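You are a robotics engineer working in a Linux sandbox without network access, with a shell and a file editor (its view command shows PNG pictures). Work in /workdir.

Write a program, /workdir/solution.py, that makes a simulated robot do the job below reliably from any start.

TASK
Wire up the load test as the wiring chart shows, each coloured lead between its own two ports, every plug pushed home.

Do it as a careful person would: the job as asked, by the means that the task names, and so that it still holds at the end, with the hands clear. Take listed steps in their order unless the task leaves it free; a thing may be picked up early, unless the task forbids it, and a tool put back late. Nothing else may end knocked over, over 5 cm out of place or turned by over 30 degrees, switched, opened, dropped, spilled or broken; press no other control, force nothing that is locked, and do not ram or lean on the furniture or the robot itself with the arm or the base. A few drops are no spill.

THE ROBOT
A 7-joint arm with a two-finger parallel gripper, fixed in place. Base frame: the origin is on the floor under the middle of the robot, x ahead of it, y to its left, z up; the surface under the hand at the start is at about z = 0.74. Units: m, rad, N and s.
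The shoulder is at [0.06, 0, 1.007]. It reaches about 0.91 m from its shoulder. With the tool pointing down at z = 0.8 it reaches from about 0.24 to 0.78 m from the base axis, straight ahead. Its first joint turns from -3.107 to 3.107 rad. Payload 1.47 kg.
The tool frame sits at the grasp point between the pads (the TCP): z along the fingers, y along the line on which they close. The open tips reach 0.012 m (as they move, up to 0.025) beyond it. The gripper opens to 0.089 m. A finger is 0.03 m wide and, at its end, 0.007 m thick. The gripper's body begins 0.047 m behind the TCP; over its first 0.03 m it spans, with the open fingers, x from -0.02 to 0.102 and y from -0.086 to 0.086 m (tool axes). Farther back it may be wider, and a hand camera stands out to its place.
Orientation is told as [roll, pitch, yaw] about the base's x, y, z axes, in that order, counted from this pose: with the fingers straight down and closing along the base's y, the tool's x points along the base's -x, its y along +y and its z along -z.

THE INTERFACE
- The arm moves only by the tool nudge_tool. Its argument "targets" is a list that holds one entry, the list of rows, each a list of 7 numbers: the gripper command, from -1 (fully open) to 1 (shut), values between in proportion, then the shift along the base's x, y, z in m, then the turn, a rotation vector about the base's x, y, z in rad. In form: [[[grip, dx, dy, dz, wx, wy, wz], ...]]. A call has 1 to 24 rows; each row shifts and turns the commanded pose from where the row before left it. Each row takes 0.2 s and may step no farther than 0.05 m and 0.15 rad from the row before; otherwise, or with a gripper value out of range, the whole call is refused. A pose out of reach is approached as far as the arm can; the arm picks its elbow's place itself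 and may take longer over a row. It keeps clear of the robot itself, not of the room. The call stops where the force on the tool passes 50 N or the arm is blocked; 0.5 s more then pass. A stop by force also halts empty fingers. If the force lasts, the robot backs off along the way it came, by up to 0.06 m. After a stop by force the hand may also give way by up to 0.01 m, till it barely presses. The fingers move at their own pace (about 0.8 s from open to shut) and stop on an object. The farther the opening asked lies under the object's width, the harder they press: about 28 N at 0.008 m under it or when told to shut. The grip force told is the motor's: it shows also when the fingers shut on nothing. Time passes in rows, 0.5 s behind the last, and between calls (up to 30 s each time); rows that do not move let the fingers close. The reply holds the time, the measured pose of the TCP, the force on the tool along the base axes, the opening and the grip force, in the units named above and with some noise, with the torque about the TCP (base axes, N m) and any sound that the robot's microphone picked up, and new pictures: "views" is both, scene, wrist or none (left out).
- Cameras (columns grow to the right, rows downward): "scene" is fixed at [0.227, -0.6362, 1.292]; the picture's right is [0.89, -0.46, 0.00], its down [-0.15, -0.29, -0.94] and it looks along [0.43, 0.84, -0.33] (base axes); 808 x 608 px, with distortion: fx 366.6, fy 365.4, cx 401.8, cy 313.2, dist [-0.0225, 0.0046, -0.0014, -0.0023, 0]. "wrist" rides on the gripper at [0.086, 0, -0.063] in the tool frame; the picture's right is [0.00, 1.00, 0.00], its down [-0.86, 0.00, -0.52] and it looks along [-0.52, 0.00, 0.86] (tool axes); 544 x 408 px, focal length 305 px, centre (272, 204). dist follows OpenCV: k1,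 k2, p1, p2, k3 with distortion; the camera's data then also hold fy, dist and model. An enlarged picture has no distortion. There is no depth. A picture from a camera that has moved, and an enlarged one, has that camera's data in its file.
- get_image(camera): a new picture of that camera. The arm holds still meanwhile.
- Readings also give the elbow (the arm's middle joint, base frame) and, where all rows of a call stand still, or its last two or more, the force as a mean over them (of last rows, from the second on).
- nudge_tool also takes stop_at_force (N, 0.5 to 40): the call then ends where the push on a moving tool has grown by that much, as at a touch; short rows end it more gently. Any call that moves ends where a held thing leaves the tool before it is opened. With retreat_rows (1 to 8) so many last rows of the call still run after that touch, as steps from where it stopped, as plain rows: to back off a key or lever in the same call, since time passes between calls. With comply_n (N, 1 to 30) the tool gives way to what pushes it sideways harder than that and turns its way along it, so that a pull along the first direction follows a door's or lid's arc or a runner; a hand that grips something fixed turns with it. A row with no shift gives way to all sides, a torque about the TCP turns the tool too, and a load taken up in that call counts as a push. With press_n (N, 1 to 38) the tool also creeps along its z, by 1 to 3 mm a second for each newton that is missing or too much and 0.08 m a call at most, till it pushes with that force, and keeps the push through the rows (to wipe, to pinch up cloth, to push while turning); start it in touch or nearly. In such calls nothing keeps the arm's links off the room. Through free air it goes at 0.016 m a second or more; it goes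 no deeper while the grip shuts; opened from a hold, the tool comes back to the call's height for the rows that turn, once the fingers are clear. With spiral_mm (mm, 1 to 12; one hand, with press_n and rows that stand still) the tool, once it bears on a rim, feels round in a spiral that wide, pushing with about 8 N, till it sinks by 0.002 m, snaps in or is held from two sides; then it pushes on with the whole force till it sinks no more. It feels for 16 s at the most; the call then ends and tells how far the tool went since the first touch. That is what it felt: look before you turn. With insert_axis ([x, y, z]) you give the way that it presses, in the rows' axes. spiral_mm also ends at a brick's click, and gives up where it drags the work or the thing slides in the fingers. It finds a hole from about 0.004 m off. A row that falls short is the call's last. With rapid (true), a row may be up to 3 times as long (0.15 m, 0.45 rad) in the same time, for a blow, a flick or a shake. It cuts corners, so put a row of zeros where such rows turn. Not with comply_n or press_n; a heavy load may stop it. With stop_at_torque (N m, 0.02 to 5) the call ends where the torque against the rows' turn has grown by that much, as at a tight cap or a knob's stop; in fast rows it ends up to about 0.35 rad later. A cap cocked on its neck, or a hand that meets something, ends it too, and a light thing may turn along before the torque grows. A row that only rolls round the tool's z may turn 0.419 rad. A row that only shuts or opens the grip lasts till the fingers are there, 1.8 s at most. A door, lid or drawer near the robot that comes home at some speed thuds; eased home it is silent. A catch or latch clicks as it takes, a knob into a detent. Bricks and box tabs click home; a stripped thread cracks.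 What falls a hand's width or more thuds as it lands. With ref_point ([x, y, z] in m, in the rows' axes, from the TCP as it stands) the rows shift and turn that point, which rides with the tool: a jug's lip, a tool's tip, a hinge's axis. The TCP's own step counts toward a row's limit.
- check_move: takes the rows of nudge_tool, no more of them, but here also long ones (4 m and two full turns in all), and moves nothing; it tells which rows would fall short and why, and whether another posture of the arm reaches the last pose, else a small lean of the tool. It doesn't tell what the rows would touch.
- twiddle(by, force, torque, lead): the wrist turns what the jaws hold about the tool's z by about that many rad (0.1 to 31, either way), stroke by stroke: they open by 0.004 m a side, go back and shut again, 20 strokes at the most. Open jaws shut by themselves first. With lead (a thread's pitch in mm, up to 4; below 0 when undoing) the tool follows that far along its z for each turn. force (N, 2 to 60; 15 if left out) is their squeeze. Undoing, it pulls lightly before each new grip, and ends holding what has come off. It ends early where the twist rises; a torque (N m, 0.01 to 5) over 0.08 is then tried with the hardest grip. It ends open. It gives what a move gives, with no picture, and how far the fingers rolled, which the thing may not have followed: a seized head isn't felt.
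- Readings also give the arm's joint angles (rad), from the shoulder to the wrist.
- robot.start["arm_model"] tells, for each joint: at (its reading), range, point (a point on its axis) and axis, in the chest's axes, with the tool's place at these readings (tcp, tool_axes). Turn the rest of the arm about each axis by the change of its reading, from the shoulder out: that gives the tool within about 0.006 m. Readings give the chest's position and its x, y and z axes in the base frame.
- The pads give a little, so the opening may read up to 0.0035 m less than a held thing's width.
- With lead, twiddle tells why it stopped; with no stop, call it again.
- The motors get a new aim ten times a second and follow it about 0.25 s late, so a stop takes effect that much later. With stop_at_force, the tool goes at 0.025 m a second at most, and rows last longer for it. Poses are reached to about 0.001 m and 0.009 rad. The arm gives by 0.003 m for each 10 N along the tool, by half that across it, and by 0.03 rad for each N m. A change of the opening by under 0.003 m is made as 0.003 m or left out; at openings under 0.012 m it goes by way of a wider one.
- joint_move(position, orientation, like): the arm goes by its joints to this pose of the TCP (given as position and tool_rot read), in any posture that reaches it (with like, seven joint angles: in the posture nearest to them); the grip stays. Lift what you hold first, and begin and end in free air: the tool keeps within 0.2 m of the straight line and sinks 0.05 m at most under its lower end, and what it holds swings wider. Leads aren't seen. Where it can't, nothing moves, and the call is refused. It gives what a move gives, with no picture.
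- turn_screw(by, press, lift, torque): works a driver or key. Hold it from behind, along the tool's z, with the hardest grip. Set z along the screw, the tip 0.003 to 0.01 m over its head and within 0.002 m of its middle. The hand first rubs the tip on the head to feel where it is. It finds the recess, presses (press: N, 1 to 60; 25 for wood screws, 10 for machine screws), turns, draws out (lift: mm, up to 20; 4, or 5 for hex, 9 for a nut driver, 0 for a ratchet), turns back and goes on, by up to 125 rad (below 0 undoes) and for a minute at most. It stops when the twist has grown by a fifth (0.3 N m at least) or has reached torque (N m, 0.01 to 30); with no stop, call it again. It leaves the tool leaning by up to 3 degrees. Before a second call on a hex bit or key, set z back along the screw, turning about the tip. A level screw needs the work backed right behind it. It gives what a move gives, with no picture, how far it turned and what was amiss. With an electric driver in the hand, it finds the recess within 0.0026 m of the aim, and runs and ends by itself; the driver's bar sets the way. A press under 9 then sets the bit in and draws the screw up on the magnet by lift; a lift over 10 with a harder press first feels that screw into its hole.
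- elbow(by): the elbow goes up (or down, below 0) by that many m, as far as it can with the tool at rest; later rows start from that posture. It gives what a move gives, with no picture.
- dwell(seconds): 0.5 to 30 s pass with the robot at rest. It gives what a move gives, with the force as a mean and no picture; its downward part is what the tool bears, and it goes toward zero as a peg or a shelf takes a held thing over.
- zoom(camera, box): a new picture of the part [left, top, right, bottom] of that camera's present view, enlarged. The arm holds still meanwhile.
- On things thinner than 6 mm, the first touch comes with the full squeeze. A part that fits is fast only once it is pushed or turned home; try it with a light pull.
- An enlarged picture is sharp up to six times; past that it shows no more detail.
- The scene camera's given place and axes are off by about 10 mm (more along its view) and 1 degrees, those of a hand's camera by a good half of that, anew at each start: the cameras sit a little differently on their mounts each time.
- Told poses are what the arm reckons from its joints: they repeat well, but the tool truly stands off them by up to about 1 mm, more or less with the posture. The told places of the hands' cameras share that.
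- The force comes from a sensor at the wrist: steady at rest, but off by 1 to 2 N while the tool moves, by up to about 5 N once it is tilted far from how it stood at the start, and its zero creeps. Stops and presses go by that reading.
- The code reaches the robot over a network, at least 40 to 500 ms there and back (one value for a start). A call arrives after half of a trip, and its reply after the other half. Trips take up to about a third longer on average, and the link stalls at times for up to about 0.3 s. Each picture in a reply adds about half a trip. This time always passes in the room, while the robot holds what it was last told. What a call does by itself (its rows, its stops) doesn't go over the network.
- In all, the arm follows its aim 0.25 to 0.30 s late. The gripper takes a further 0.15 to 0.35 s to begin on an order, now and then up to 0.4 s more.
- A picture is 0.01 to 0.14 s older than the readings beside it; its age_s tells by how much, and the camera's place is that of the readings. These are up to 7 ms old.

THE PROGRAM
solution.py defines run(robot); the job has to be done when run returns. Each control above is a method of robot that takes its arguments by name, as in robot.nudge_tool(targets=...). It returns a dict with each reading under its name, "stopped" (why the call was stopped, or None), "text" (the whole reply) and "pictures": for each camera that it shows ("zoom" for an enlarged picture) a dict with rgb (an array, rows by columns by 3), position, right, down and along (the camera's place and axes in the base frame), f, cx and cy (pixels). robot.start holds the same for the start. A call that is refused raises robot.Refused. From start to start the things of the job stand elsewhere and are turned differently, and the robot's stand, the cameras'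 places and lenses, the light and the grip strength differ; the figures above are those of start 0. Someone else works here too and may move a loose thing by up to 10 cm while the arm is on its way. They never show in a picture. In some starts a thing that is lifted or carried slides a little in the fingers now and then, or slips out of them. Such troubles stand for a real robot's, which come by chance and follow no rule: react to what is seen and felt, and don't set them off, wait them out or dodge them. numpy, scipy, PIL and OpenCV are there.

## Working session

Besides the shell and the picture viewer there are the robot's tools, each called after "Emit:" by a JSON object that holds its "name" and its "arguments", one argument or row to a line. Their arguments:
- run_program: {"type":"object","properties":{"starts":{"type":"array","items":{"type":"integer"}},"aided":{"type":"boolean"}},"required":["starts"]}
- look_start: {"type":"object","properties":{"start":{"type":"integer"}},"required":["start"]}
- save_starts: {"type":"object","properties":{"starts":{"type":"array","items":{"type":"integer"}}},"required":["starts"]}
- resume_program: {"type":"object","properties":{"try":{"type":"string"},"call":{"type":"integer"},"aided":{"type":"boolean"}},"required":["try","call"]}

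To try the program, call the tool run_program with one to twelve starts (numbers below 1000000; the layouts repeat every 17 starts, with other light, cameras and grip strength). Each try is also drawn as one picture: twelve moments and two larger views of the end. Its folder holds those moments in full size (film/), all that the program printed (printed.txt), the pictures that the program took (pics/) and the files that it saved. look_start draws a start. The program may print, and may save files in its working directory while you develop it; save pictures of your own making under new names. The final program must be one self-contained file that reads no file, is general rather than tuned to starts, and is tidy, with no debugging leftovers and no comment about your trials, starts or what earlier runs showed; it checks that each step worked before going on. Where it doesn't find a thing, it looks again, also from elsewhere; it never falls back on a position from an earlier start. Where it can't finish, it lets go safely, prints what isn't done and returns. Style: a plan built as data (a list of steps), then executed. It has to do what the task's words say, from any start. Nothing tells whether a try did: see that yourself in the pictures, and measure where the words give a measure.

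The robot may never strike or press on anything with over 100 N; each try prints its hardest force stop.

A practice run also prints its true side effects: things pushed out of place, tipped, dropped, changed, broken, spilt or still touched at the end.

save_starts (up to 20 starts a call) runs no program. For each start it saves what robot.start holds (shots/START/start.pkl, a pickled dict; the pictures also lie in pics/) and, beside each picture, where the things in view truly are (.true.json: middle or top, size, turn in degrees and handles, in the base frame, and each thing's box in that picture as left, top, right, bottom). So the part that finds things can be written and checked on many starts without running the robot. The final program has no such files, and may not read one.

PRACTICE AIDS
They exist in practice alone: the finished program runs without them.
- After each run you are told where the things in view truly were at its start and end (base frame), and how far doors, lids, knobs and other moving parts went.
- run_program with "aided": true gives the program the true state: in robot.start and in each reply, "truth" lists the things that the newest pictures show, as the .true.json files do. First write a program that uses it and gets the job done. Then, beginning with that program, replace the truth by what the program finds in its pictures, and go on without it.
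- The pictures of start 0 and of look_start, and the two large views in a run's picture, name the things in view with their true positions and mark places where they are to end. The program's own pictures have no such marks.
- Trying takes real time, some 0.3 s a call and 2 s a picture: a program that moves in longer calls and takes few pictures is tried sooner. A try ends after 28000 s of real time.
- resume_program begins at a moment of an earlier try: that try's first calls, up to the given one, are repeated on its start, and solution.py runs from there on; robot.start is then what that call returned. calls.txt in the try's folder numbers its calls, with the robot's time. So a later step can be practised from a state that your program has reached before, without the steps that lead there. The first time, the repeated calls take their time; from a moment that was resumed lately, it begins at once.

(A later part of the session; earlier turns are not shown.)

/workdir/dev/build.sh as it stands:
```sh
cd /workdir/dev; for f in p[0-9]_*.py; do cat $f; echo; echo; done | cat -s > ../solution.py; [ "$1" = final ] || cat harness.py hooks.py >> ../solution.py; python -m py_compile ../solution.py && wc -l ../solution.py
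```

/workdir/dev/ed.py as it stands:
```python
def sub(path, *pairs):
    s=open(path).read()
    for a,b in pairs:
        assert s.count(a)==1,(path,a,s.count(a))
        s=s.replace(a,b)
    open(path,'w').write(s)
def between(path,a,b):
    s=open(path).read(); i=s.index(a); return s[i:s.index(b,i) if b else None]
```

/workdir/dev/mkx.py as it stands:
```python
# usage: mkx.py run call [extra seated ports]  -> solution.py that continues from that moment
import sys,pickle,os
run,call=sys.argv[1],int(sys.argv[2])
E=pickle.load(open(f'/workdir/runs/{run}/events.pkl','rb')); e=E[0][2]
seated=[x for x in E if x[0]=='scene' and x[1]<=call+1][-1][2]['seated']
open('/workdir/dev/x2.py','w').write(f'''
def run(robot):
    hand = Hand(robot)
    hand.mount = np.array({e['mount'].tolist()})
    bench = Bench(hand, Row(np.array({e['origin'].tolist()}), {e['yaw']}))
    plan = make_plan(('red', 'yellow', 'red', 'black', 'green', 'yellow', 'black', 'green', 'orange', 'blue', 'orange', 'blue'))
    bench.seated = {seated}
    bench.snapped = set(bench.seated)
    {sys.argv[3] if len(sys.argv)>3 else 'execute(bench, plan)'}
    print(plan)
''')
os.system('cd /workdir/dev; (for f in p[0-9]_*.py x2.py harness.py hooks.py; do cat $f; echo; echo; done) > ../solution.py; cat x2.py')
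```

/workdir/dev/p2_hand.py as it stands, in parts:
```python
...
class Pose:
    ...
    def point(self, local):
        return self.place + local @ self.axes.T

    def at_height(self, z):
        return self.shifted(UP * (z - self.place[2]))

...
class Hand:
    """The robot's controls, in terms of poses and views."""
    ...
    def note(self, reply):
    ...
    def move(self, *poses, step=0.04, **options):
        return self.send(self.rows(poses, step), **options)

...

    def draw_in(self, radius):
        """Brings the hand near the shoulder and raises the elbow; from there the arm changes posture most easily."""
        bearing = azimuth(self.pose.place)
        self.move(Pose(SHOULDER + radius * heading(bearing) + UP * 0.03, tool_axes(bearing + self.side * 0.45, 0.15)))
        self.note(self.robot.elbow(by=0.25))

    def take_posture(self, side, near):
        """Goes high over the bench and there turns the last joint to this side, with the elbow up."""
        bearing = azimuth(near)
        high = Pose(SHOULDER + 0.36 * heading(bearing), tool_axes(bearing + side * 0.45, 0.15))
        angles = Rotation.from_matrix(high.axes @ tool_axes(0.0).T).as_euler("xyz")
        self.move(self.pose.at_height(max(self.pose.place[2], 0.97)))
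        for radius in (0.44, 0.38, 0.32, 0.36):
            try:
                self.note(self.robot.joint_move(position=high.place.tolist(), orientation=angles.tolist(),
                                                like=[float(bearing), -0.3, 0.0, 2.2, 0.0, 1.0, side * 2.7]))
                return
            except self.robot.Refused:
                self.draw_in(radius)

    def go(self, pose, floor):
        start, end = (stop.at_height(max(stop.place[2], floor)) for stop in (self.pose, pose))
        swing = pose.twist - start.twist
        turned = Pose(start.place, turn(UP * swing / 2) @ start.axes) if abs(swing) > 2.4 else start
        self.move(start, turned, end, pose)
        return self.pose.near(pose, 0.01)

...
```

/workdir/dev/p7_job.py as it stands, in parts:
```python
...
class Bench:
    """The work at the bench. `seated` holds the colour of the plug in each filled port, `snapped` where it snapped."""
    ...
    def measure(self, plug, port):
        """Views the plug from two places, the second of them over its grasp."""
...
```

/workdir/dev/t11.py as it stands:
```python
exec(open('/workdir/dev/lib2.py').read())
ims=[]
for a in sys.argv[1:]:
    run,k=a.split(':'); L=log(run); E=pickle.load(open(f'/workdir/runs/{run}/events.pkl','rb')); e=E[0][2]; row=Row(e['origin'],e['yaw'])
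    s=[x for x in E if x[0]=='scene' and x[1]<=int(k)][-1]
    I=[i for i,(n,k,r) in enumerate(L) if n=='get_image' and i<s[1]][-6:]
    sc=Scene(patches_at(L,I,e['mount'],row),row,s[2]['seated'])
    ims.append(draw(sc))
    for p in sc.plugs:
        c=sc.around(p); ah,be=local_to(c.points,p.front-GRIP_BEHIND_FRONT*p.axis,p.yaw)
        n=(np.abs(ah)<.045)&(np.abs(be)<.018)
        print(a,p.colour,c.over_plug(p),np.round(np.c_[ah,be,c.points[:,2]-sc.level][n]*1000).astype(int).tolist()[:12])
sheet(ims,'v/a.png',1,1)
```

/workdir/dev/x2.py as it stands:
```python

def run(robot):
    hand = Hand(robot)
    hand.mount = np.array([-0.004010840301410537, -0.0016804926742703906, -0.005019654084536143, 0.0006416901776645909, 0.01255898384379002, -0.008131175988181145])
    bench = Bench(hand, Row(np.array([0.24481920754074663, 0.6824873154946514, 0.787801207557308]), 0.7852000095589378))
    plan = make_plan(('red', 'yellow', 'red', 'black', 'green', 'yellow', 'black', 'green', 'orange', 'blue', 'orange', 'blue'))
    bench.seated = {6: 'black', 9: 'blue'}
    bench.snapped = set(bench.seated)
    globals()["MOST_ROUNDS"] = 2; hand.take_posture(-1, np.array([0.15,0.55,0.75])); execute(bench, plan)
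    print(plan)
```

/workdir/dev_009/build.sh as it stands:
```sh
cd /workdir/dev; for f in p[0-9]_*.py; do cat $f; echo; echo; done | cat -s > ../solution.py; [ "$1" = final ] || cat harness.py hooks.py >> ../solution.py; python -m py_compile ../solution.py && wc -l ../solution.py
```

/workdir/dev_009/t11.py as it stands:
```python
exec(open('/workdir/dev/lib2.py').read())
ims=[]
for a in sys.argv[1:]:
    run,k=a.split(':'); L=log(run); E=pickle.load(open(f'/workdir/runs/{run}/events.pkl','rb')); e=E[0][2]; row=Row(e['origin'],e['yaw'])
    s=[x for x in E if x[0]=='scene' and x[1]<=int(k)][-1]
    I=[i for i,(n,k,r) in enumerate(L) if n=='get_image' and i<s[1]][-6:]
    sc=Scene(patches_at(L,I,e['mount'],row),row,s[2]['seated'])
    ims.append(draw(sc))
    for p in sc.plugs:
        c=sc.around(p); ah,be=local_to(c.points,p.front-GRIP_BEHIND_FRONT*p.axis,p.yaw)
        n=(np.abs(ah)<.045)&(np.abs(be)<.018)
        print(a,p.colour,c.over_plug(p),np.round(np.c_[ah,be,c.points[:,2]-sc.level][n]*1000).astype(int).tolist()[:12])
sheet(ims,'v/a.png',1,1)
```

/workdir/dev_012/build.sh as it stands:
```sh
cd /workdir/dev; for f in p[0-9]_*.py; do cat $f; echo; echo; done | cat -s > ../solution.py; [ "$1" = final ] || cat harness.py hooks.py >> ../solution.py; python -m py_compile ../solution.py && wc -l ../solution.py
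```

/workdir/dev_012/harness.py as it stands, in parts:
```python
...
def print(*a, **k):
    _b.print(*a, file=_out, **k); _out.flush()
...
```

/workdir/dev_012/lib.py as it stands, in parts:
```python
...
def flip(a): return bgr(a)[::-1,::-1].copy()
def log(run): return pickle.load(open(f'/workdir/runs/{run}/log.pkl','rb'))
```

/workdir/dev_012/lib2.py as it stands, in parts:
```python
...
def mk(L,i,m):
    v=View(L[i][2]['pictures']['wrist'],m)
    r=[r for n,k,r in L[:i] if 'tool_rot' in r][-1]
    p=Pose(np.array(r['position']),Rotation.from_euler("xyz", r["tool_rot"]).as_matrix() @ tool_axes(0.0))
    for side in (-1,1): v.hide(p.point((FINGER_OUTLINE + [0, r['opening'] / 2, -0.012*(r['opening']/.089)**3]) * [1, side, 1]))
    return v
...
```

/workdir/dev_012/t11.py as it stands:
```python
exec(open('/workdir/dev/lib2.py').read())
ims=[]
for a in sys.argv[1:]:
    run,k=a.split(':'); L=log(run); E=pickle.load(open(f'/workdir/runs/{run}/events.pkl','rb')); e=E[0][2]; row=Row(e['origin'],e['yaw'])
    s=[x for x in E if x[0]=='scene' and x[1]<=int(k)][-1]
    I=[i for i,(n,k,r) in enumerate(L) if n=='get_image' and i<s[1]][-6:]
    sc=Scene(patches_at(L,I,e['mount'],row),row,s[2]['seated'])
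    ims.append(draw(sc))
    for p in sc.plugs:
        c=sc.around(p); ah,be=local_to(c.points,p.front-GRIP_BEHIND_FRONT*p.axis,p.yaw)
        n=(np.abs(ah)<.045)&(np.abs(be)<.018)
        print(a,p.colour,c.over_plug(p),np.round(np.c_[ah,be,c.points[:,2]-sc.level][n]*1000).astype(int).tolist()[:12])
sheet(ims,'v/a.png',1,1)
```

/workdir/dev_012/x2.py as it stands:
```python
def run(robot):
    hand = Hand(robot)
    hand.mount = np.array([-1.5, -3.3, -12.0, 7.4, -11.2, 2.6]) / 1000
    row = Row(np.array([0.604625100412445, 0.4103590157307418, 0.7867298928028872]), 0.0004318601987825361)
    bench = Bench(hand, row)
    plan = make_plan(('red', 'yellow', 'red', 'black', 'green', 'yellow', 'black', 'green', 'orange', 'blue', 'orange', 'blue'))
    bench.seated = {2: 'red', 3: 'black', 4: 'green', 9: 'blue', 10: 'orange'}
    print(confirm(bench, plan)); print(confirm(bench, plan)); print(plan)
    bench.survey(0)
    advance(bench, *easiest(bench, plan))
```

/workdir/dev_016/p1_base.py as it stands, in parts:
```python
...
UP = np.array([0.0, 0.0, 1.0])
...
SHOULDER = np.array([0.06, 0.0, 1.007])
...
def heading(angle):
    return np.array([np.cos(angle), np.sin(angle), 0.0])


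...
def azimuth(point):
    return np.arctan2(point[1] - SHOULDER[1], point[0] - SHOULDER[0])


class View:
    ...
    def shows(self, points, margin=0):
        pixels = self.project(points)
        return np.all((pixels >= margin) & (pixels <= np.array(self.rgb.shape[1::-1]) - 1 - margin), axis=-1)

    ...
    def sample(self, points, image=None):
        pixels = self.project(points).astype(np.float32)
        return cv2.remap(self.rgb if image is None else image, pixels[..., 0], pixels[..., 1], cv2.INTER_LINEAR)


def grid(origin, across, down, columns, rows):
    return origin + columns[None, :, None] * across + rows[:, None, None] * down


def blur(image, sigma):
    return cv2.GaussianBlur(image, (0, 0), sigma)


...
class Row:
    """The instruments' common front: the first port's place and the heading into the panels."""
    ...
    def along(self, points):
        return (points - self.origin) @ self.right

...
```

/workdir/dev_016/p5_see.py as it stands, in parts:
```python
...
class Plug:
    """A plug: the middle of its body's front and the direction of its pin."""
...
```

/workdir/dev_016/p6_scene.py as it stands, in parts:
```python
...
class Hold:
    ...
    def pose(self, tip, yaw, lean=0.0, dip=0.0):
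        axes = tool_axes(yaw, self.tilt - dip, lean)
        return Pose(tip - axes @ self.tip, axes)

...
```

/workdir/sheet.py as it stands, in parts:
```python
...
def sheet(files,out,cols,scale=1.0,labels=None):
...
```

View /workdir/v/a.png

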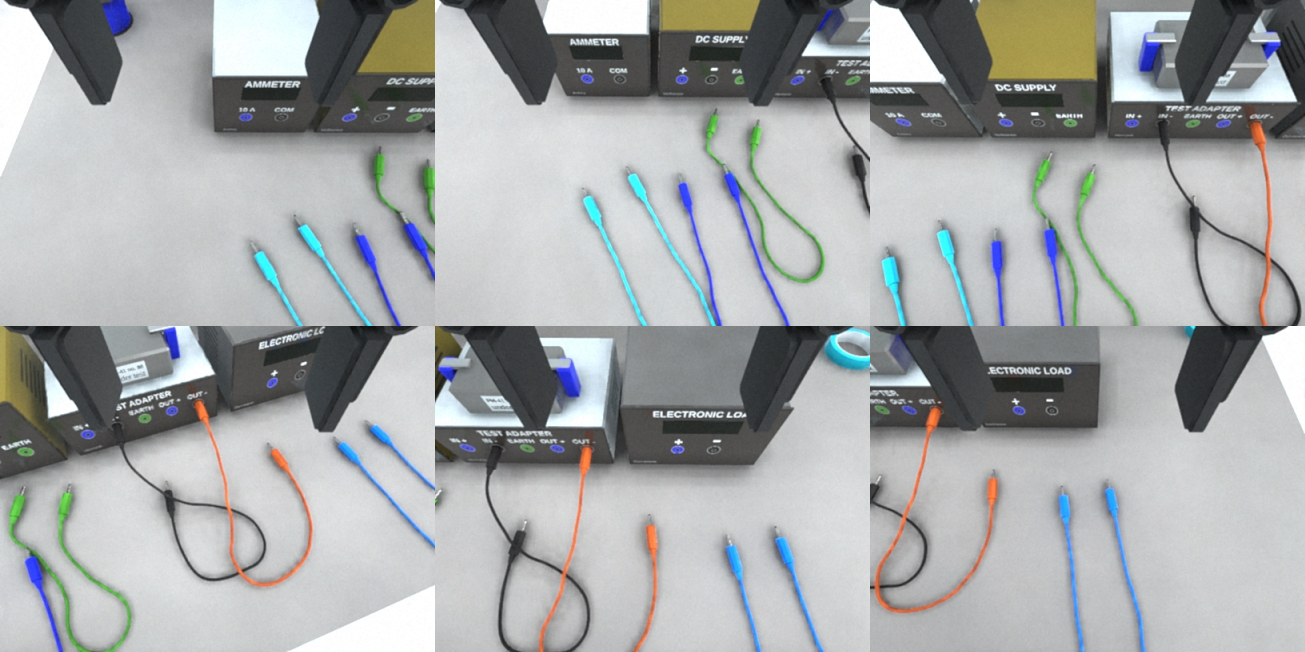

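```bash
cd /workdir && python dev/t11.py 016_start49:167 018_start49:21 | grep orange | cut -c1-250; python dev/mkx.py 016_start49 165 'hand.take_posture(1, np.array([0.1302,0.524,0.84]))' | tail -2
```

```text
016_start49:167 orange 54.2 [[-17, 5, 15], [-17, 3, 12], [-19, 5, 18], [-19, 3, 12], [-21, 3, 10], [-23, 3, 13], [15, 2, 14], [15, 0, 14], [13, 2, 16], [13, 0, 14], [12, -2, 10], [11, 2, 16]]
016_start49:167 orange 91.8 [[-18, 8, 20], [-18, 6, 14], [-18, 4, 8], [-20, 8, 22], [-20, 6, 18], [-20, 4, 10], [-22, 7, 18], [-22, 5, 12], [-24, 5, 14], [-24, 3, 8], [-26, 3, 8], [-28, 4, 8]]
018_start49:21 orange 29.599999999999998 [[-22, 2, 8], [-23, 4, 10], [-24, 2, 8], [-26, 2, 8], [-28, 3, 8], [-40, 3, 8], [16, -2, 6], [14, 0, 8], [14, -2, 8], [12, 1, 11], [12, -1, 8], [10, -1, 8]]
018_start49:21 orange 9.4 [[-21, 7, 10], [-22, 5, 12], [-23, 7, 18], [-24, 5, 12], [-26, 6, 14], [-26, 4, 8], [-28, 4, 10], [-30, 4, 10], [-32, 5, 10], [-34, 5, 10], [-36, 5, 12], [-38, 6, 14]]
    hand.take_posture(1, np.array([0.1302,0.524,0.84]))
    print(plan)
```

View /workdir/v/a.png

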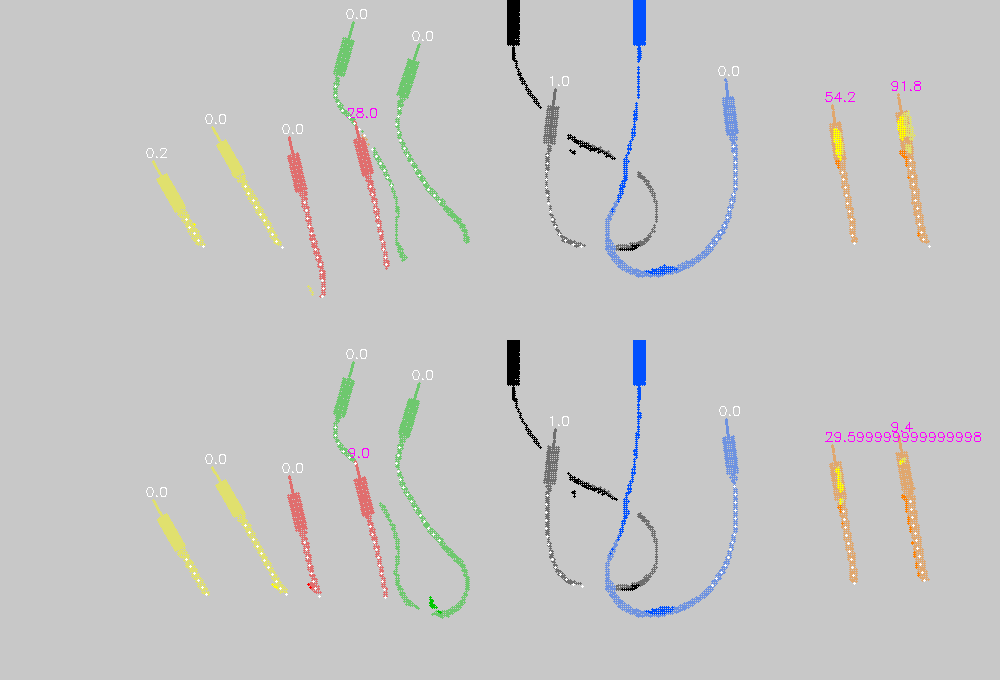

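Emit:
{"name": "resume_program", "arguments": {
  "try": "016_start49",
  "call": 165
}}

```text
start 49: the program ran to its end; ended at 253 s after 1 calls; force stops 0; side effects: none; picture: runs/019_start49/film.png
truly, at the start (base frame, m): red lead middle [0.185, 0.326, 0.742]; red plug middle [0.229, 0.461, 0.746], turned -32.0 degrees; red plug middle [0.287, 0.425, 0.746], turned -32.0 degrees; yellow lead middle [0.12, 0.394, 0.742]; yellow plug middle [0.124, 0.537, 0.746], turned -15.0 degrees; yellow plug middle [0.19, 0.518, 0.746], turned -15.0 degrees; black lead middle [0.385, 0.181, 0.742]; black plug middle [0.445, 0.309, 0.746], turned -39.0 degrees; black plug middle [0.498, 0.267, 0.746], turned -39.0 degrees; green lead middle [0.292, 0.369, 0.742]; green plug middle [0.345, 0.507, 0.746], turned -63.0 degrees; green plug middle [0.377, 0.447, 0.746], turned -63.0 degrees; orange lead middle [0.581, -0.032, 0.742]; orange plug middle [0.633, 0.1, 0.746], turned -35.0 degrees; orange plug middle [0.688, 0.061, 0.746], turned -35.0 degrees; blue lead middle [0.455, 0.117, 0.742]
truly, at the end (base frame, m): red lead middle [0.185, 0.326, 0.742]; red plug middle [0.229, 0.461, 0.746], turned -32.0 degrees; red plug middle [0.287, 0.425, 0.746], turned -32.0 degrees; yellow lead middle [0.12, 0.394, 0.742]; yellow plug middle [0.124, 0.537, 0.746], turned -15.0 degrees; yellow plug middle [0.19, 0.518, 0.746], turned -15.0 degrees; black lead middle [0.428, 0.256, 0.753]; black plug middle [0.443, 0.313, 0.746], turned -52.0 degrees; black plug middle [0.491, 0.416, 0.786], turned -45.0 degrees; green lead middle [0.292, 0.369, 0.742]; green plug middle [0.345, 0.507, 0.746], turned -63.0 degrees; green plug middle [0.377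, 0.447, 0.746], turned -63.0 degrees; orange lead middle [0.581, -0.032, 0.742]; orange plug middle [0.633, 0.1, 0.746], turned -35.0 degrees; orange plug middle [0.688, 0.061, 0.746], turned -35.0 degrees; blue lead middle [0.472, 0.187, 0.753]
```

```bash
cd /workdir && python dev/mkx.py 016_start49 165 'bench.scene=None; hand.take_posture(-1, np.array([0.1302,0.524,0.84])); print(hand.reply["joint angles"])' | tail -2; cat > dev/t28.py <<'EOF'
exec(open('/workdir/dev/lib2.py').read())
import glob
D={}
for d in sorted(glob.glob('runs/016_*'))+sorted(glob.glob('runs/012_*')):
    run=d[5:]; L=log(run); E=pickle.load(open(d+'/events.pkl','rb')); e=E[0][2]; row=Row(e['origin'],e['yaw'])
    s=[x for x in E if x[0]=='scene'][0]
    I=[i for i,(n,k,r) in enumerate(L) if n=='get_image' and i<s[1]][-6:]
    R={}
    for i in I:
        v=mk(L,i,e['mount']); med=np.median(v.sample(grid(row.point(row.along(v.place),.15,-.041),row.right,row.inward,np.arange(-.15,.15,.005),np.arange(-.1,.1,.005))).reshape(-1,3),axis=0)
        for c,f,a in s[2]['plugs']:
            P=grid(f,-a,np.cross(a,UP),np.arange(.004,.028,.001),np.arange(-.003,.0031,.001))
            if v.shows(P,5).all() and v.sample(P,v.free).min()>.99:
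                raw=v.sample(P,blur(v.rgb,.6)); h=cv2.cvtColor((raw/(med+1)).astype(np.float32),cv2.COLOR_RGB2HSV)[...,0]
                R.setdefault(c,[]).append(np.c_[raw.reshape(-1,3),((h.ravel()+60)%360-60)])
    D[run]={c:np.concatenate(x) for c,x in R.items()}
    print(run[9:],'bench',med.round(),*[f"{c[:3]} R{np.median(D[run][c][:,0]):.0f} h{np.percentile(D[run][c][:,3],[5,50,95]).round().astype(int)}" for c in ('red','orange','yellow') if c in R])
pickle.dump(D,open('dev/hues.pkl','wb'))
EOF
python dev/t28.py
```

```text
    bench.scene=None; hand.take_posture(-1, np.array([0.1302,0.524,0.84])); print(hand.reply["joint angles"])
    print(plan)
34 bench [137. 137. 146.] red R188 h[3 3 4] ora R206 h[26 28 29] yel R208 h[47 49 50]
36 bench [136. 133. 129.] red R195 h[3 4 4] ora R226 h[27 29 32] yel R242 h[48 51 53]
37 bench [167. 168. 166.] red R218 h[3 4 4] ora R225 h[27 29 30] yel R251 h[48 50 53]
39 bench [154. 151. 152.] red R209 h[3 4 4] ora R215 h[27 29 31] yel R229 h[49 50 51]
40 bench [114. 119. 120.] red R171 h[3 4 4] ora R184 h[27 28 29] yel R200 h[48 49 49]
43 bench [154. 145. 136.] red R212 h[3 4 4] ora R224 h[27 29 31] yel R251 h[48 52 57]
45 bench [143. 138. 134.] red R201 h[3 4 4] ora R222 h[27 28 30] yel R249 h[49 51 57]
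46 bench [115. 115. 107.] red R170 h[3 4 5] ora R180 h[27 28 31] yel R197 h[47 49 51]
47 bench [147. 147. 146.] red R208 h[2 4 4] ora R219 h[ 11  29 238] yel R227 h[49 50 51]
48 bench [138. 140. 138.] red R187 h[3 3 4] ora R222 h[27 29 30] yel R218 h[48 49 50]
49 bench [214. 213. 210.] red R254 h[4 5 6] ora R254 h[28 36 43] yel R255 h[55 60 61]
50 bench [156. 146. 135.] red R213 h[3 4 4] ora R230 h[27 29 34] yel R251 h[49 50 59]
18 bench [143. 142. 141.] red R192 h[3 4 4] ora R216 h[27 28 30] yel R223 h[48 48 49]
19 bench [137. 133. 130.] red R205 h[3 4 4] ora R216 h[27 29 30] yel R233 h[47 51 53]
21 bench [154. 162. 163.] red R209 h[3 4 4] ora R227 h[26 28 32] yel R247 h[48 49 52]
23 bench [124. 136. 133.] red R175 h[3 4 4] ora R174 h[26 28 29] yel R210 h[48 50 51]
24 bench [115. 119. 120.] red R180 h[3 3 4] ora R164 h[25 27 30] yel R202 h[46 49 50]
25 bench [156. 153. 142.] red R221 h[4 4 5] ora R249 h[27 30 31] yel R249 h[49 51 58]
27 bench [139. 143. 142.] red R195 h[3 4 4] ora R212 h[26 28 30] yel R214 h[47 48 49]
28 bench [128. 130. 127.] red R177 h[3 4 4] ora R194 h[25 28 30] yel R226 h[47 49 51]
29 bench [152. 154. 154.] red R211 h[3 4 4] ora R221 h[25 28 29] yel R243 h[48 49 51]
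30 bench [151. 154. 155.] red R208 h[2 3 4] ora R200 h[  9  28 248] yel R239 h[48 49 50]
31 bench [105. 106. 107.] red R172 h[2 3 4] ora R182 h[26 28 29] yel R191 h[48 49 50]
32 bench [156. 148. 144.] red R210 h[2 4 4] ora R243 h[26 29 32] yel R244 h[47 50 52]
```

Emit:
{"name": "resume_program", "arguments": {
  "try": "016_start49",
  "call": 165
}}

```text
start 49: the program ran to its end; ended at 255 s after 1 calls; force stops 0; side effects: none; picture: runs/020_start49/film.png
truly, at the start (base frame, m): red lead middle [0.185, 0.326, 0.742]; red plug middle [0.229, 0.461, 0.746], turned -32.0 degrees; red plug middle [0.287, 0.425, 0.746], turned -32.0 degrees; yellow lead middle [0.12, 0.394, 0.742]; yellow plug middle [0.124, 0.537, 0.746], turned -15.0 degrees; yellow plug middle [0.19, 0.518, 0.746], turned -15.0 degrees; black lead middle [0.385, 0.181, 0.742]; black plug middle [0.445, 0.309, 0.746], turned -39.0 degrees; black plug middle [0.498, 0.267, 0.746], turned -39.0 degrees; green lead middle [0.292, 0.369, 0.742]; green plug middle [0.345, 0.507, 0.746], turned -63.0 degrees; green plug middle [0.377, 0.447, 0.746], turned -63.0 degrees; orange lead middle [0.581, -0.032, 0.742]; orange plug middle [0.633, 0.1, 0.746], turned -35.0 degrees; orange plug middle [0.688, 0.061, 0.746], turned -35.0 degrees; blue lead middle [0.455, 0.117, 0.742]
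truly, at the end (base frame, m): red lead middle [0.185, 0.326, 0.742]; red plug middle [0.229, 0.461, 0.746], turned -32.0 degrees; red plug middle [0.287, 0.425, 0.746], turned -32.0 degrees; yellow lead middle [0.12, 0.394, 0.742]; yellow plug middle [0.124, 0.537, 0.746], turned -15.0 degrees; yellow plug middle [0.19, 0.518, 0.746], turned -15.0 degrees; black lead middle [0.428, 0.256, 0.753]; black plug middle [0.443, 0.313, 0.746], turned -52.0 degrees; black plug middle [0.491, 0.416, 0.786], turned -45.0 degrees; green lead middle [0.292, 0.369, 0.742]; green plug middle [0.345, 0.507, 0.746], turned -63.0 degrees; green plug middle [0.377, 0.447, 0.746], turned -63.0 degrees; orange lead middle [0.581, -0.032, 0.742]; orange plug middle [0.633, 0.1, 0.746], turned -35.0 degrees; orange plug middle [0.688, 0.061, 0.746], turned -35.0 degrees; blue lead middle [0.472, 0.187, 0.753]
```

```bash
cd /workdir && tail -5 runs/016_start49/calls.txt; bash dev/build.sh; cat > dev/t29.py <<'EOF'
exec(open('/workdir/dev/lib2.py').read())
run='016_start49'; L=log(run); E=pickle.load(open(f'/workdir/runs/{run}/events.pkl','rb')); e=E[0][2]; row=Row(e['origin'],e['yaw'])
s=[x for x in E if x[0]=='scene'][-1]
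class R:
    start=L[164][2]
    class Refused(Exception): pass
    def joint_move(s,**k): print(k); raise SystemExit
h=Hand(R()); b=Bench(h,row)
for c,f,a in s[2]['plugs']:
    if c=='yellow':
        try: print(row.along(f)); b.measure(Plug(c,f,a),5)
        except SystemExit: pass
EOF
python dev/t29.py 2>&1 | tail -5
```

```text
163 246.1 s nudge_tool
164 247.2 s dwell
165 247.3 s get_image
166 255.7 s nudge_tool
167 257.7 s nudge_tool
1426 ../solution.py
0.07153944993797422
{'position': [0.10761439777632106, 0.35683731464688256, 1.007], 'orientation': [5.551115123125783e-17, -0.1499999999999999, 0.9881454262228659], 'like': [1.438145426222866, -0.3, 0.0, 2.2, 0.0, 1.0, -2.7]}
0.012095334892537887
{'position': [0.06241892921314409, 0.3599918732158572, 1.007], 'orientation': [0.0, -0.15000000000000013, 1.1140770284191543], 'like': [1.564077028419154, -0.3, 0.0, 2.2, 0.0, 1.0, -2.7]}
```

```bash
cd /workdir && python dev/mkx.py 016_start49 165 '[(hand.draw_in(r), print(hand.reply["joint angles"], hand.reply["elbow"])) for r in (0.44, 0.38, 0.32, 0.36)]; hand.take_posture(-1, np.array([0.1302,0.524,0.84])); print(hand.reply["joint angles"])' | tail -2; python - <<'EOF'
import pickle,numpy as np
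D=pickle.load(open('dev/hues.pkl','rb'))
for c in ('orange','yellow','green','blue'):
    A=np.concatenate([d[c] for d in D.values() if c in d]); A=A[(A[:,3]>15)&(A[:,3]<80)] if c in('orange','yellow') else A
    for lo,hi in ((0,235),(235,248),(248,252),(252,256)):
        x=A[(A[:,0]>=lo)&(A[:,0]<hi)]
        if len(x)>20: print(c,lo,hi,len(x),np.percentile(x[:,3],[.1,1,50,99,99.9]).round(),'G',np.percentile(x[:,1],[1,50,99]).round(),'B',np.percentile(x[:,2],[1,50,99]).round())
d=D['016_start49']
for c in d: print(c,np.percentile(d[c],[5,50,95],axis=0).round().tolist())
EOF
```

```text
    [(hand.draw_in(r), print(hand.reply["joint angles"], hand.reply["elbow"])) for r in (0.44, 0.38, 0.32, 0.36)]; hand.take_posture(-1, np.array([0.1302,0.524,0.84])); print(hand.reply["joint angles"])
    print(plan)
orange 0 235 15910 [17. 25. 28. 30. 31.] G [ 70. 105. 134.] B [ 9. 21. 56.]
orange 235 248 2249 [27. 27. 29. 31. 33.] G [118. 133. 155.] B [18. 31. 64.]
orange 248 252 873 [28. 28. 30. 35. 41.] G [129. 142. 165.] B [22. 37. 64.]
orange 252 256 2300 [28. 29. 32. 43. 44.] G [136. 155. 196.] B [23. 43. 68.]
yellow 0 235 13161 [45. 46. 49. 51. 52.] G [133. 183. 208.] B [21. 36. 63.]
yellow 235 248 3935 [48. 48. 50. 53. 54.] G [190. 206. 220.] B [30. 41. 68.]
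yellow 248 252 1809 [48. 48. 51. 56. 61.] G [198. 213. 235.] B [33. 44. 62.]
yellow 252 256 4111 [48. 49. 53. 61. 64.] G [204. 225. 255.] B [34. 48. 67.]
green 0 235 28224 [129. 130. 133. 135. 135.] G [ 74. 137. 207.] B [ 34.  65. 102.]
blue 0 235 25536 [215. 217. 221. 223. 224.] G [ 53.  88. 145.] B [117. 185. 255.]
orange [[242.0, 128.0, 26.0, 28.0], [254.0, 166.0, 37.0, 36.0], [255.0, 195.0, 53.0, 43.0]]
blue [[54.0, 101.0, 213.0, 216.0], [71.0, 133.0, 252.0, 219.0], [81.0, 151.0, 255.0, 222.0]]
black [[49.0, 48.0, 47.0, -25.0], [63.0, 61.0, 59.0, 26.0], [68.0, 66.0, 65.0, 212.0]]
red [[246.0, 55.0, 42.0, 4.0], [254.0, 67.0, 51.0, 5.0], [255.0, 76.0, 58.0, 6.0]]
green [[57.0, 159.0, 76.0, 132.0], [72.0, 198.0, 97.0, 133.0], [84.0, 221.0, 111.0, 134.0]]
yellow [[252.0, 232.0, 47.0, 55.0], [255.0, 254.0, 55.0, 60.0], [255.0, 255.0, 60.0, 61.0]]
```

Emit:
{"name": "resume_program", "arguments": {
  "try": "016_start49",
  "call": 165
}}

```text
start 49: the program ran to its end; ended at 262 s after 9 calls; force stops 0; side effects: none; picture: runs/021_start49/film.png
truly, at the start (base frame, m): red lead middle [0.185, 0.326, 0.742]; red plug middle [0.229, 0.461, 0.746], turned -32.0 degrees; red plug middle [0.287, 0.425, 0.746], turned -32.0 degrees; yellow lead middle [0.12, 0.394, 0.742]; yellow plug middle [0.124, 0.537, 0.746], turned -15.0 degrees; yellow plug middle [0.19, 0.518, 0.746], turned -15.0 degrees; black lead middle [0.385, 0.181, 0.742]; black plug middle [0.445, 0.309, 0.746], turned -39.0 degrees; black plug middle [0.498, 0.267, 0.746], turned -39.0 degrees; green lead middle [0.292, 0.369, 0.742]; green plug middle [0.345, 0.507, 0.746], turned -63.0 degrees; green plug middle [0.377, 0.447, 0.746], turned -63.0 degrees; orange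 lead middle [0.581, -0.032, 0.742]; orange plug middle [0.633, 0.1, 0.746], turned -35.0 degrees; orange plug middle [0.688, 0.061, 0.746], turned -35.0 degrees; blue lead middle [0.455, 0.117, 0.742]
truly, at the end (base frame, m): red lead middle [0.185, 0.326, 0.742]; red plug middle [0.229, 0.461, 0.746], turned -32.0 degrees; red plug middle [0.287, 0.425, 0.746], turned -32.0 degrees; yellow lead middle [0.12, 0.394, 0.742]; yellow plug middle [0.124, 0.537, 0.746], turned -15.0 degrees; yellow plug middle [0.19, 0.518, 0.746], turned -15.0 degrees; black lead middle [0.428, 0.256, 0.753]; black plug middle [0.443, 0.313, 0.746], turned -52.0 degrees; black plug middle [0.491, 0.416, 0.786], turned -45.0 degrees; green lead middle [0.292, 0.369, 0.742]; green plug middle [0.345, 0.507, 0.746], turned -63.0 degrees; green plug middle [0.377, 0.447, 0.746], turned -63.0 degrees; orange lead middle [0.581, -0.032, 0.742]; orange plug middle [0.633, 0.1, 0.746], turned -35.0 degrees; orange plug middle [0.688, 0.061, 0.746], turned -35.0 degrees; blue lead middle [0.472, 0.187, 0.753]
```

```bash
cd /workdir && grep -v dwell runs/021_start49/out.txt | sed -E "s/\{'position.*\} ->/->/" | cut -c1-200 | head -16
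```

```text
>> row [0.24481920754074663, 0.6824873154946514, 0.787801207557308] 0.7852000095589378 mount [-4.0, -1.7, -5.0, 0.6, 12.6, -8.1]
   [1] t=249.4 nudge [ -11.  -196.5   41.7]  -> [0.0838, 0.4395, 1.0363] [-0.002, -0.152, 1.964] F[0.1, 0.0, 0.5] o0.0888 g0.0 q7=1.782 ez=0.951 
   [2] t=250.4 elbow  {'by': 0.25} -> [0.0836, 0.4394, 1.0362] [-0.004, -0.152, 1.972] F[0.0, -0.3, 0.7] o0.0888 g0.2 q7=1.773 ez=0.95  out of reach, approached as far as the arm can: row 1
[-1.112, -1.929, 0.356, 2.005, 1.878, 2.805, 1.773] [-0.0529, 0.2699, 0.95]
   [3] t=251.2 nudge [ -3.2 -59.9   0.8]  -> [0.0835, 0.4286, 1.0364] [-0.004, -0.153, 1.973] F[-0.1, 0.0, 0.7] o0.0888 g0.0 q7=1.731 ez=0.9478  out of reach, approached as far as the arm can: row 1 (
   [4] t=252.2 elbow  {'by': 0.25} -> [0.0835, 0.4287, 1.0366] [-0.004, -0.151, 1.972] F[-0.1, -0.1, 0.7] o0.0888 g0.0 q7=1.731 ez=0.9478  out of reach, approached as far as the arm can: row 1
[-1.117, -1.937, 0.339, 2.032, 1.84, 2.827, 1.731] [-0.0519, 0.269, 0.9478]
   [5] t=253.1 nudge [  -6.  -109.2    0.4]  -> [0.0835, 0.4287, 1.0365] [-0.004, -0.151, 1.972] F[0.1, -0.1, 0.8] o0.0888 g0.0 q7=1.731 ez=0.9478  out of reach, approached as far as the arm can: row 
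   [6] t=254.1 elbow  {'by': 0.25} -> [0.0835, 0.4287, 1.0365] [-0.004, -0.151, 1.972] F[0.0, 0.0, 0.7] o0.0888 g0.0 q7=1.731 ez=0.9478  out of reach, approached as far as the arm can: row 1
[-1.117, -1.937, 0.339, 2.032, 1.84, 2.827, 1.731] [-0.0519, 0.269, 0.9478]
   [7] t=254.9 nudge [ -3.8 -69.2   0.5]  -> [0.0835, 0.4287, 1.0365] [-0.004, -0.151, 1.972] F[0.0, -0.1, 0.7] o0.0888 g0.1 q7=1.731 ez=0.9478  out of reach, approached as far as the arm can: row 1 (
   [8] t=255.9 elbow  {'by': 0.25} -> [0.0835, 0.4287, 1.0365] [-0.004, -0.151, 1.972] F[-0.1, -0.1, 0.7] o0.0888 g0.0 q7=1.731 ez=0.9478  out of reach, approached as far as the arm can: row 1
[-1.117, -1.937, 0.339, 2.032, 1.84, 2.827, 1.731] [-0.0519, 0.269, 0.9478]
   [9] t=262.2 joint  -> [0.1079, 0.3572, 1.0064] [0.002, -0.15, 0.988] F[0.2, -0.2, 0.6] o0.0888 g0.0 q7=-2.529 ez=1.2879 
[1.689, -0.513, -0.182, 2.431, -0.185, 1.093, -2.529]
[Step(port=0, colour='red', twin=2, done=False, shifts=0, setbacks=0, tries_here=0, presses=0), Step(port=1, colour='yellow', twin=5, done=False, shifts=0, setbacks=0, tries_here=0, presses=0), Step(p
```

Emit:
{"name": "save_starts", "arguments": {
  "starts": [1000,1001,1002,1003,1004,1005,1006,1007,1008,1009,1010,1011,1012,1013,1014,1015,1016,1017,1018,1019]
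}}

```text
shots/1000: start.pkl, pics/000_scene.true.json, pics/000_wrist.true.json
shots/1001: start.pkl, pics/000_scene.true.json, pics/000_wrist.true.json
shots/1002: start.pkl, pics/000_scene.true.json, pics/000_wrist.true.json
shots/1003: start.pkl, pics/000_scene.true.json, pics/000_wrist.true.json
shots/1004: start.pkl, pics/000_scene.true.json, pics/000_wrist.true.json
shots/1005: start.pkl, pics/000_scene.true.json, pics/000_wrist.true.json
shots/1006: start.pkl, pics/000_scene.true.json, pics/000_wrist.true.json
shots/1007: start.pkl, pics/000_scene.true.json, pics/000_wrist.true.json
shots/1008: start.pkl, pics/000_scene.true.json, pics/000_wrist.true.json
shots/1009: start.pkl, pics/000_scene.true.json, pics/000_wrist.true.json
shots/1010: start.pkl, pics/000_scene.true.json, pics/000_wrist.true.json
shots/1011: start.pkl, pics/000_scene.true.json, pics/000_wrist.true.json
shots/1012: start.pkl, pics/000_scene.true.json, pics/000_wrist.true.json
shots/1013: start.pkl, pics/000_scene.true.json, pics/000_wrist.true.json
shots/1014: start.pkl, pics/000_scene.true.json, pics/000_wrist.true.json
shots/1015: start.pkl, pics/000_scene.true.json, pics/000_wrist.true.json
shots/1016: start.pkl, pics/000_scene.true.json, pics/000_wrist.true.json
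shots/1017: start.pkl, pics/000_scene.true.json, pics/000_wrist.true.json
shots/1018: start.pkl, pics/000_scene.true.json, pics/000_wrist.true.json
shots/1019: start.pkl, pics/000_scene.true.json, pics/000_wrist.true.json
```

Emit:
{"name": "save_starts", "arguments": {
  "starts": [1020,1021,1022,1023,1024,1025,1026,1027,1028,1029,1030,1031,1032,1033,1034,1035,1036,1037,1038,1039]
}}

```text
shots/1020: start.pkl, pics/000_scene.true.json, pics/000_wrist.true.json
shots/1021: start.pkl, pics/000_scene.true.json, pics/000_wrist.true.json
shots/1022: start.pkl, pics/000_scene.true.json, pics/000_wrist.true.json
shots/1023: start.pkl, pics/000_scene.true.json, pics/000_wrist.true.json
shots/1024: start.pkl, pics/000_scene.true.json, pics/000_wrist.true.json
shots/1025: start.pkl, pics/000_scene.true.json, pics/000_wrist.true.json
shots/1026: start.pkl, pics/000_scene.true.json, pics/000_wrist.true.json
shots/1027: start.pkl, pics/000_scene.true.json, pics/000_wrist.true.json
shots/1028: start.pkl, pics/000_scene.true.json, pics/000_wrist.true.json
shots/1029: start.pkl, pics/000_scene.true.json, pics/000_wrist.true.json
shots/1030: start.pkl, pics/000_scene.true.json, pics/000_wrist.true.json
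shots/1031: start.pkl, pics/000_scene.true.json, pics/000_wrist.true.json
shots/1032: start.pkl, pics/000_scene.true.json, pics/000_wrist.true.json
shots/1033: start.pkl, pics/000_scene.true.json, pics/000_wrist.true.json
shots/1034: start.pkl, pics/000_scene.true.json, pics/000_wrist.true.json
shots/1035: start.pkl, pics/000_scene.true.json, pics/000_wrist.true.json
shots/1036: start.pkl, pics/000_scene.true.json, pics/000_wrist.true.json
shots/1037: start.pkl, pics/000_scene.true.json, pics/000_wrist.true.json
shots/1038: start.pkl, pics/000_scene.true.json, pics/000_wrist.true.json
shots/1039: start.pkl, pics/000_scene.true.json, pics/000_wrist.true.json
```

Emit:
{"name": "save_starts", "arguments": {
  "starts": [1040,1041,1042,1043,1044,1045,1046,1047,1048,1049,1050,1051,1052,1053,1054,1055,1056,1057,1058,49]
}}

```text
shots/1040: start.pkl, pics/000_scene.true.json, pics/000_wrist.true.json
shots/1041: start.pkl, pics/000_scene.true.json, pics/000_wrist.true.json
shots/1042: start.pkl, pics/000_scene.true.json, pics/000_wrist.true.json
shots/1043: start.pkl, pics/000_scene.true.json, pics/000_wrist.true.json
shots/1044: start.pkl, pics/000_scene.true.json, pics/000_wrist.true.json
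shots/1045: start.pkl, pics/000_scene.true.json, pics/000_wrist.true.json
shots/1046: start.pkl, pics/000_scene.true.json, pics/000_wrist.true.json
shots/1047: start.pkl, pics/000_scene.true.json, pics/000_wrist.true.json
shots/1048: start.pkl, pics/000_scene.true.json, pics/000_wrist.true.json
shots/1049: start.pkl, pics/000_scene.true.json, pics/000_wrist.true.json
shots/1050: start.pkl, pics/000_scene.true.json, pics/000_wrist.true.json
shots/1051: start.pkl, pics/000_scene.true.json, pics/000_wrist.true.json
shots/1052: start.pkl, pics/000_scene.true.json, pics/000_wrist.true.json
shots/1053: start.pkl, pics/000_scene.true.json, pics/000_wrist.true.json
shots/1054: start.pkl, pics/000_scene.true.json, pics/000_wrist.true.json
shots/1055: start.pkl, pics/000_scene.true.json, pics/000_wrist.true.json
shots/1056: start.pkl, pics/000_scene.true.json, pics/000_wrist.true.json
shots/1057: start.pkl, pics/000_scene.true.json, pics/000_wrist.true.json
shots/1058: start.pkl, pics/000_scene.true.json, pics/000_wrist.true.json
shots/49: start.pkl, pics/000_scene.true.json, pics/000_wrist.true.json
```

```bash
cd /workdir && python - <<'EOF'
exec(open('dev/ed.py').read())
s=open('dev/p2_hand.py').read()
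a=s.index('    def draw_in'); b=s.index('    def go(')
s=s[:a]+'''    def take_posture(self, side, near):
        """Goes high over the bench and there turns the last joint to this side, with the elbow up."""
        for floor, aside in ((0.97, 0.0), (1.02, 0.15), (1.05, -0.15), (1.08, 0.3), (1.11, -0.3)):
            bearing = float(azimuth(near) + aside)
            self.move(self.pose.at_height(max(self.pose.place[2], floor)))
            with suppress(self.robot.Refused):
                self.note(self.robot.joint_move(position=(SHOULDER + 0.36 * heading(bearing)).tolist(),
                                                orientation=[0.0, -0.15, bearing + side * 0.45],
                                                like=[bearing, -0.3, 0.0, 2.2, 0.0, 1.0, side * 2.7]))
                return

'''+s[b:]
open('dev/p2_hand.py','w').write(s)
EOF
bash dev/build.sh; cat > dev/t30.py <<'EOF'
exec(open('/workdir/dev/lib2.py').read())
R=[]
for n in list(range(1000,1059))+[49]:
    s=pickle.load(open(f'shots/{n}/start.pkl','rb')); im=s['pictures']['wrist']['rgb']
    R.append((float(np.median(im[100:300,150:400].min(-1))),n,im))
R.sort(key=lambda r:r[0]); print([(int(a),n) for a,n,_ in R])
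sheet([flip(r[2]) for r in R[:4]+R[-8:]],'v/a.png',4,.6,[str(r[1]) for r in R[:4]+R[-8:]])
EOF
python dev/t30.py
```

```text
1417 ../solution.py
[(93, 1003), (94, 1013), (94, 1042), (97, 1052), (106, 1030), (108, 1047), (110, 1050), (111, 1002), (113, 1009), (114, 1037), (114, 1048), (115, 1031), (115, 1054), (118, 1005), (119, 1038), (119, 1056), (121, 1014), (121, 1044), (122, 1023), (124, 1043), (125, 1034), (125, 1051), (126, 1018), (128, 1008), (128, 1026), (129, 1006), (130, 1024), (130, 1058), (131, 1001), (131, 1029), (131, 1045), (132, 1028), (132, 1032), (133, 1040), (134, 1010), (134, 1053), (137, 1033), (138, 1039), (139, 1055), (140, 1020), (141, 1011), (141, 1027), (142, 1025), (142, 1035), (144, 1021), (144, 1041), (145, 1019), (145, 1046), (146, 1012), (147, 1017), (147, 1049), (151, 1016), (151, 1057), (152, 1007), (152, 1022), (152, 1036), (153, 1015), (154, 1004), (155, 1000), (195, 49)]
```

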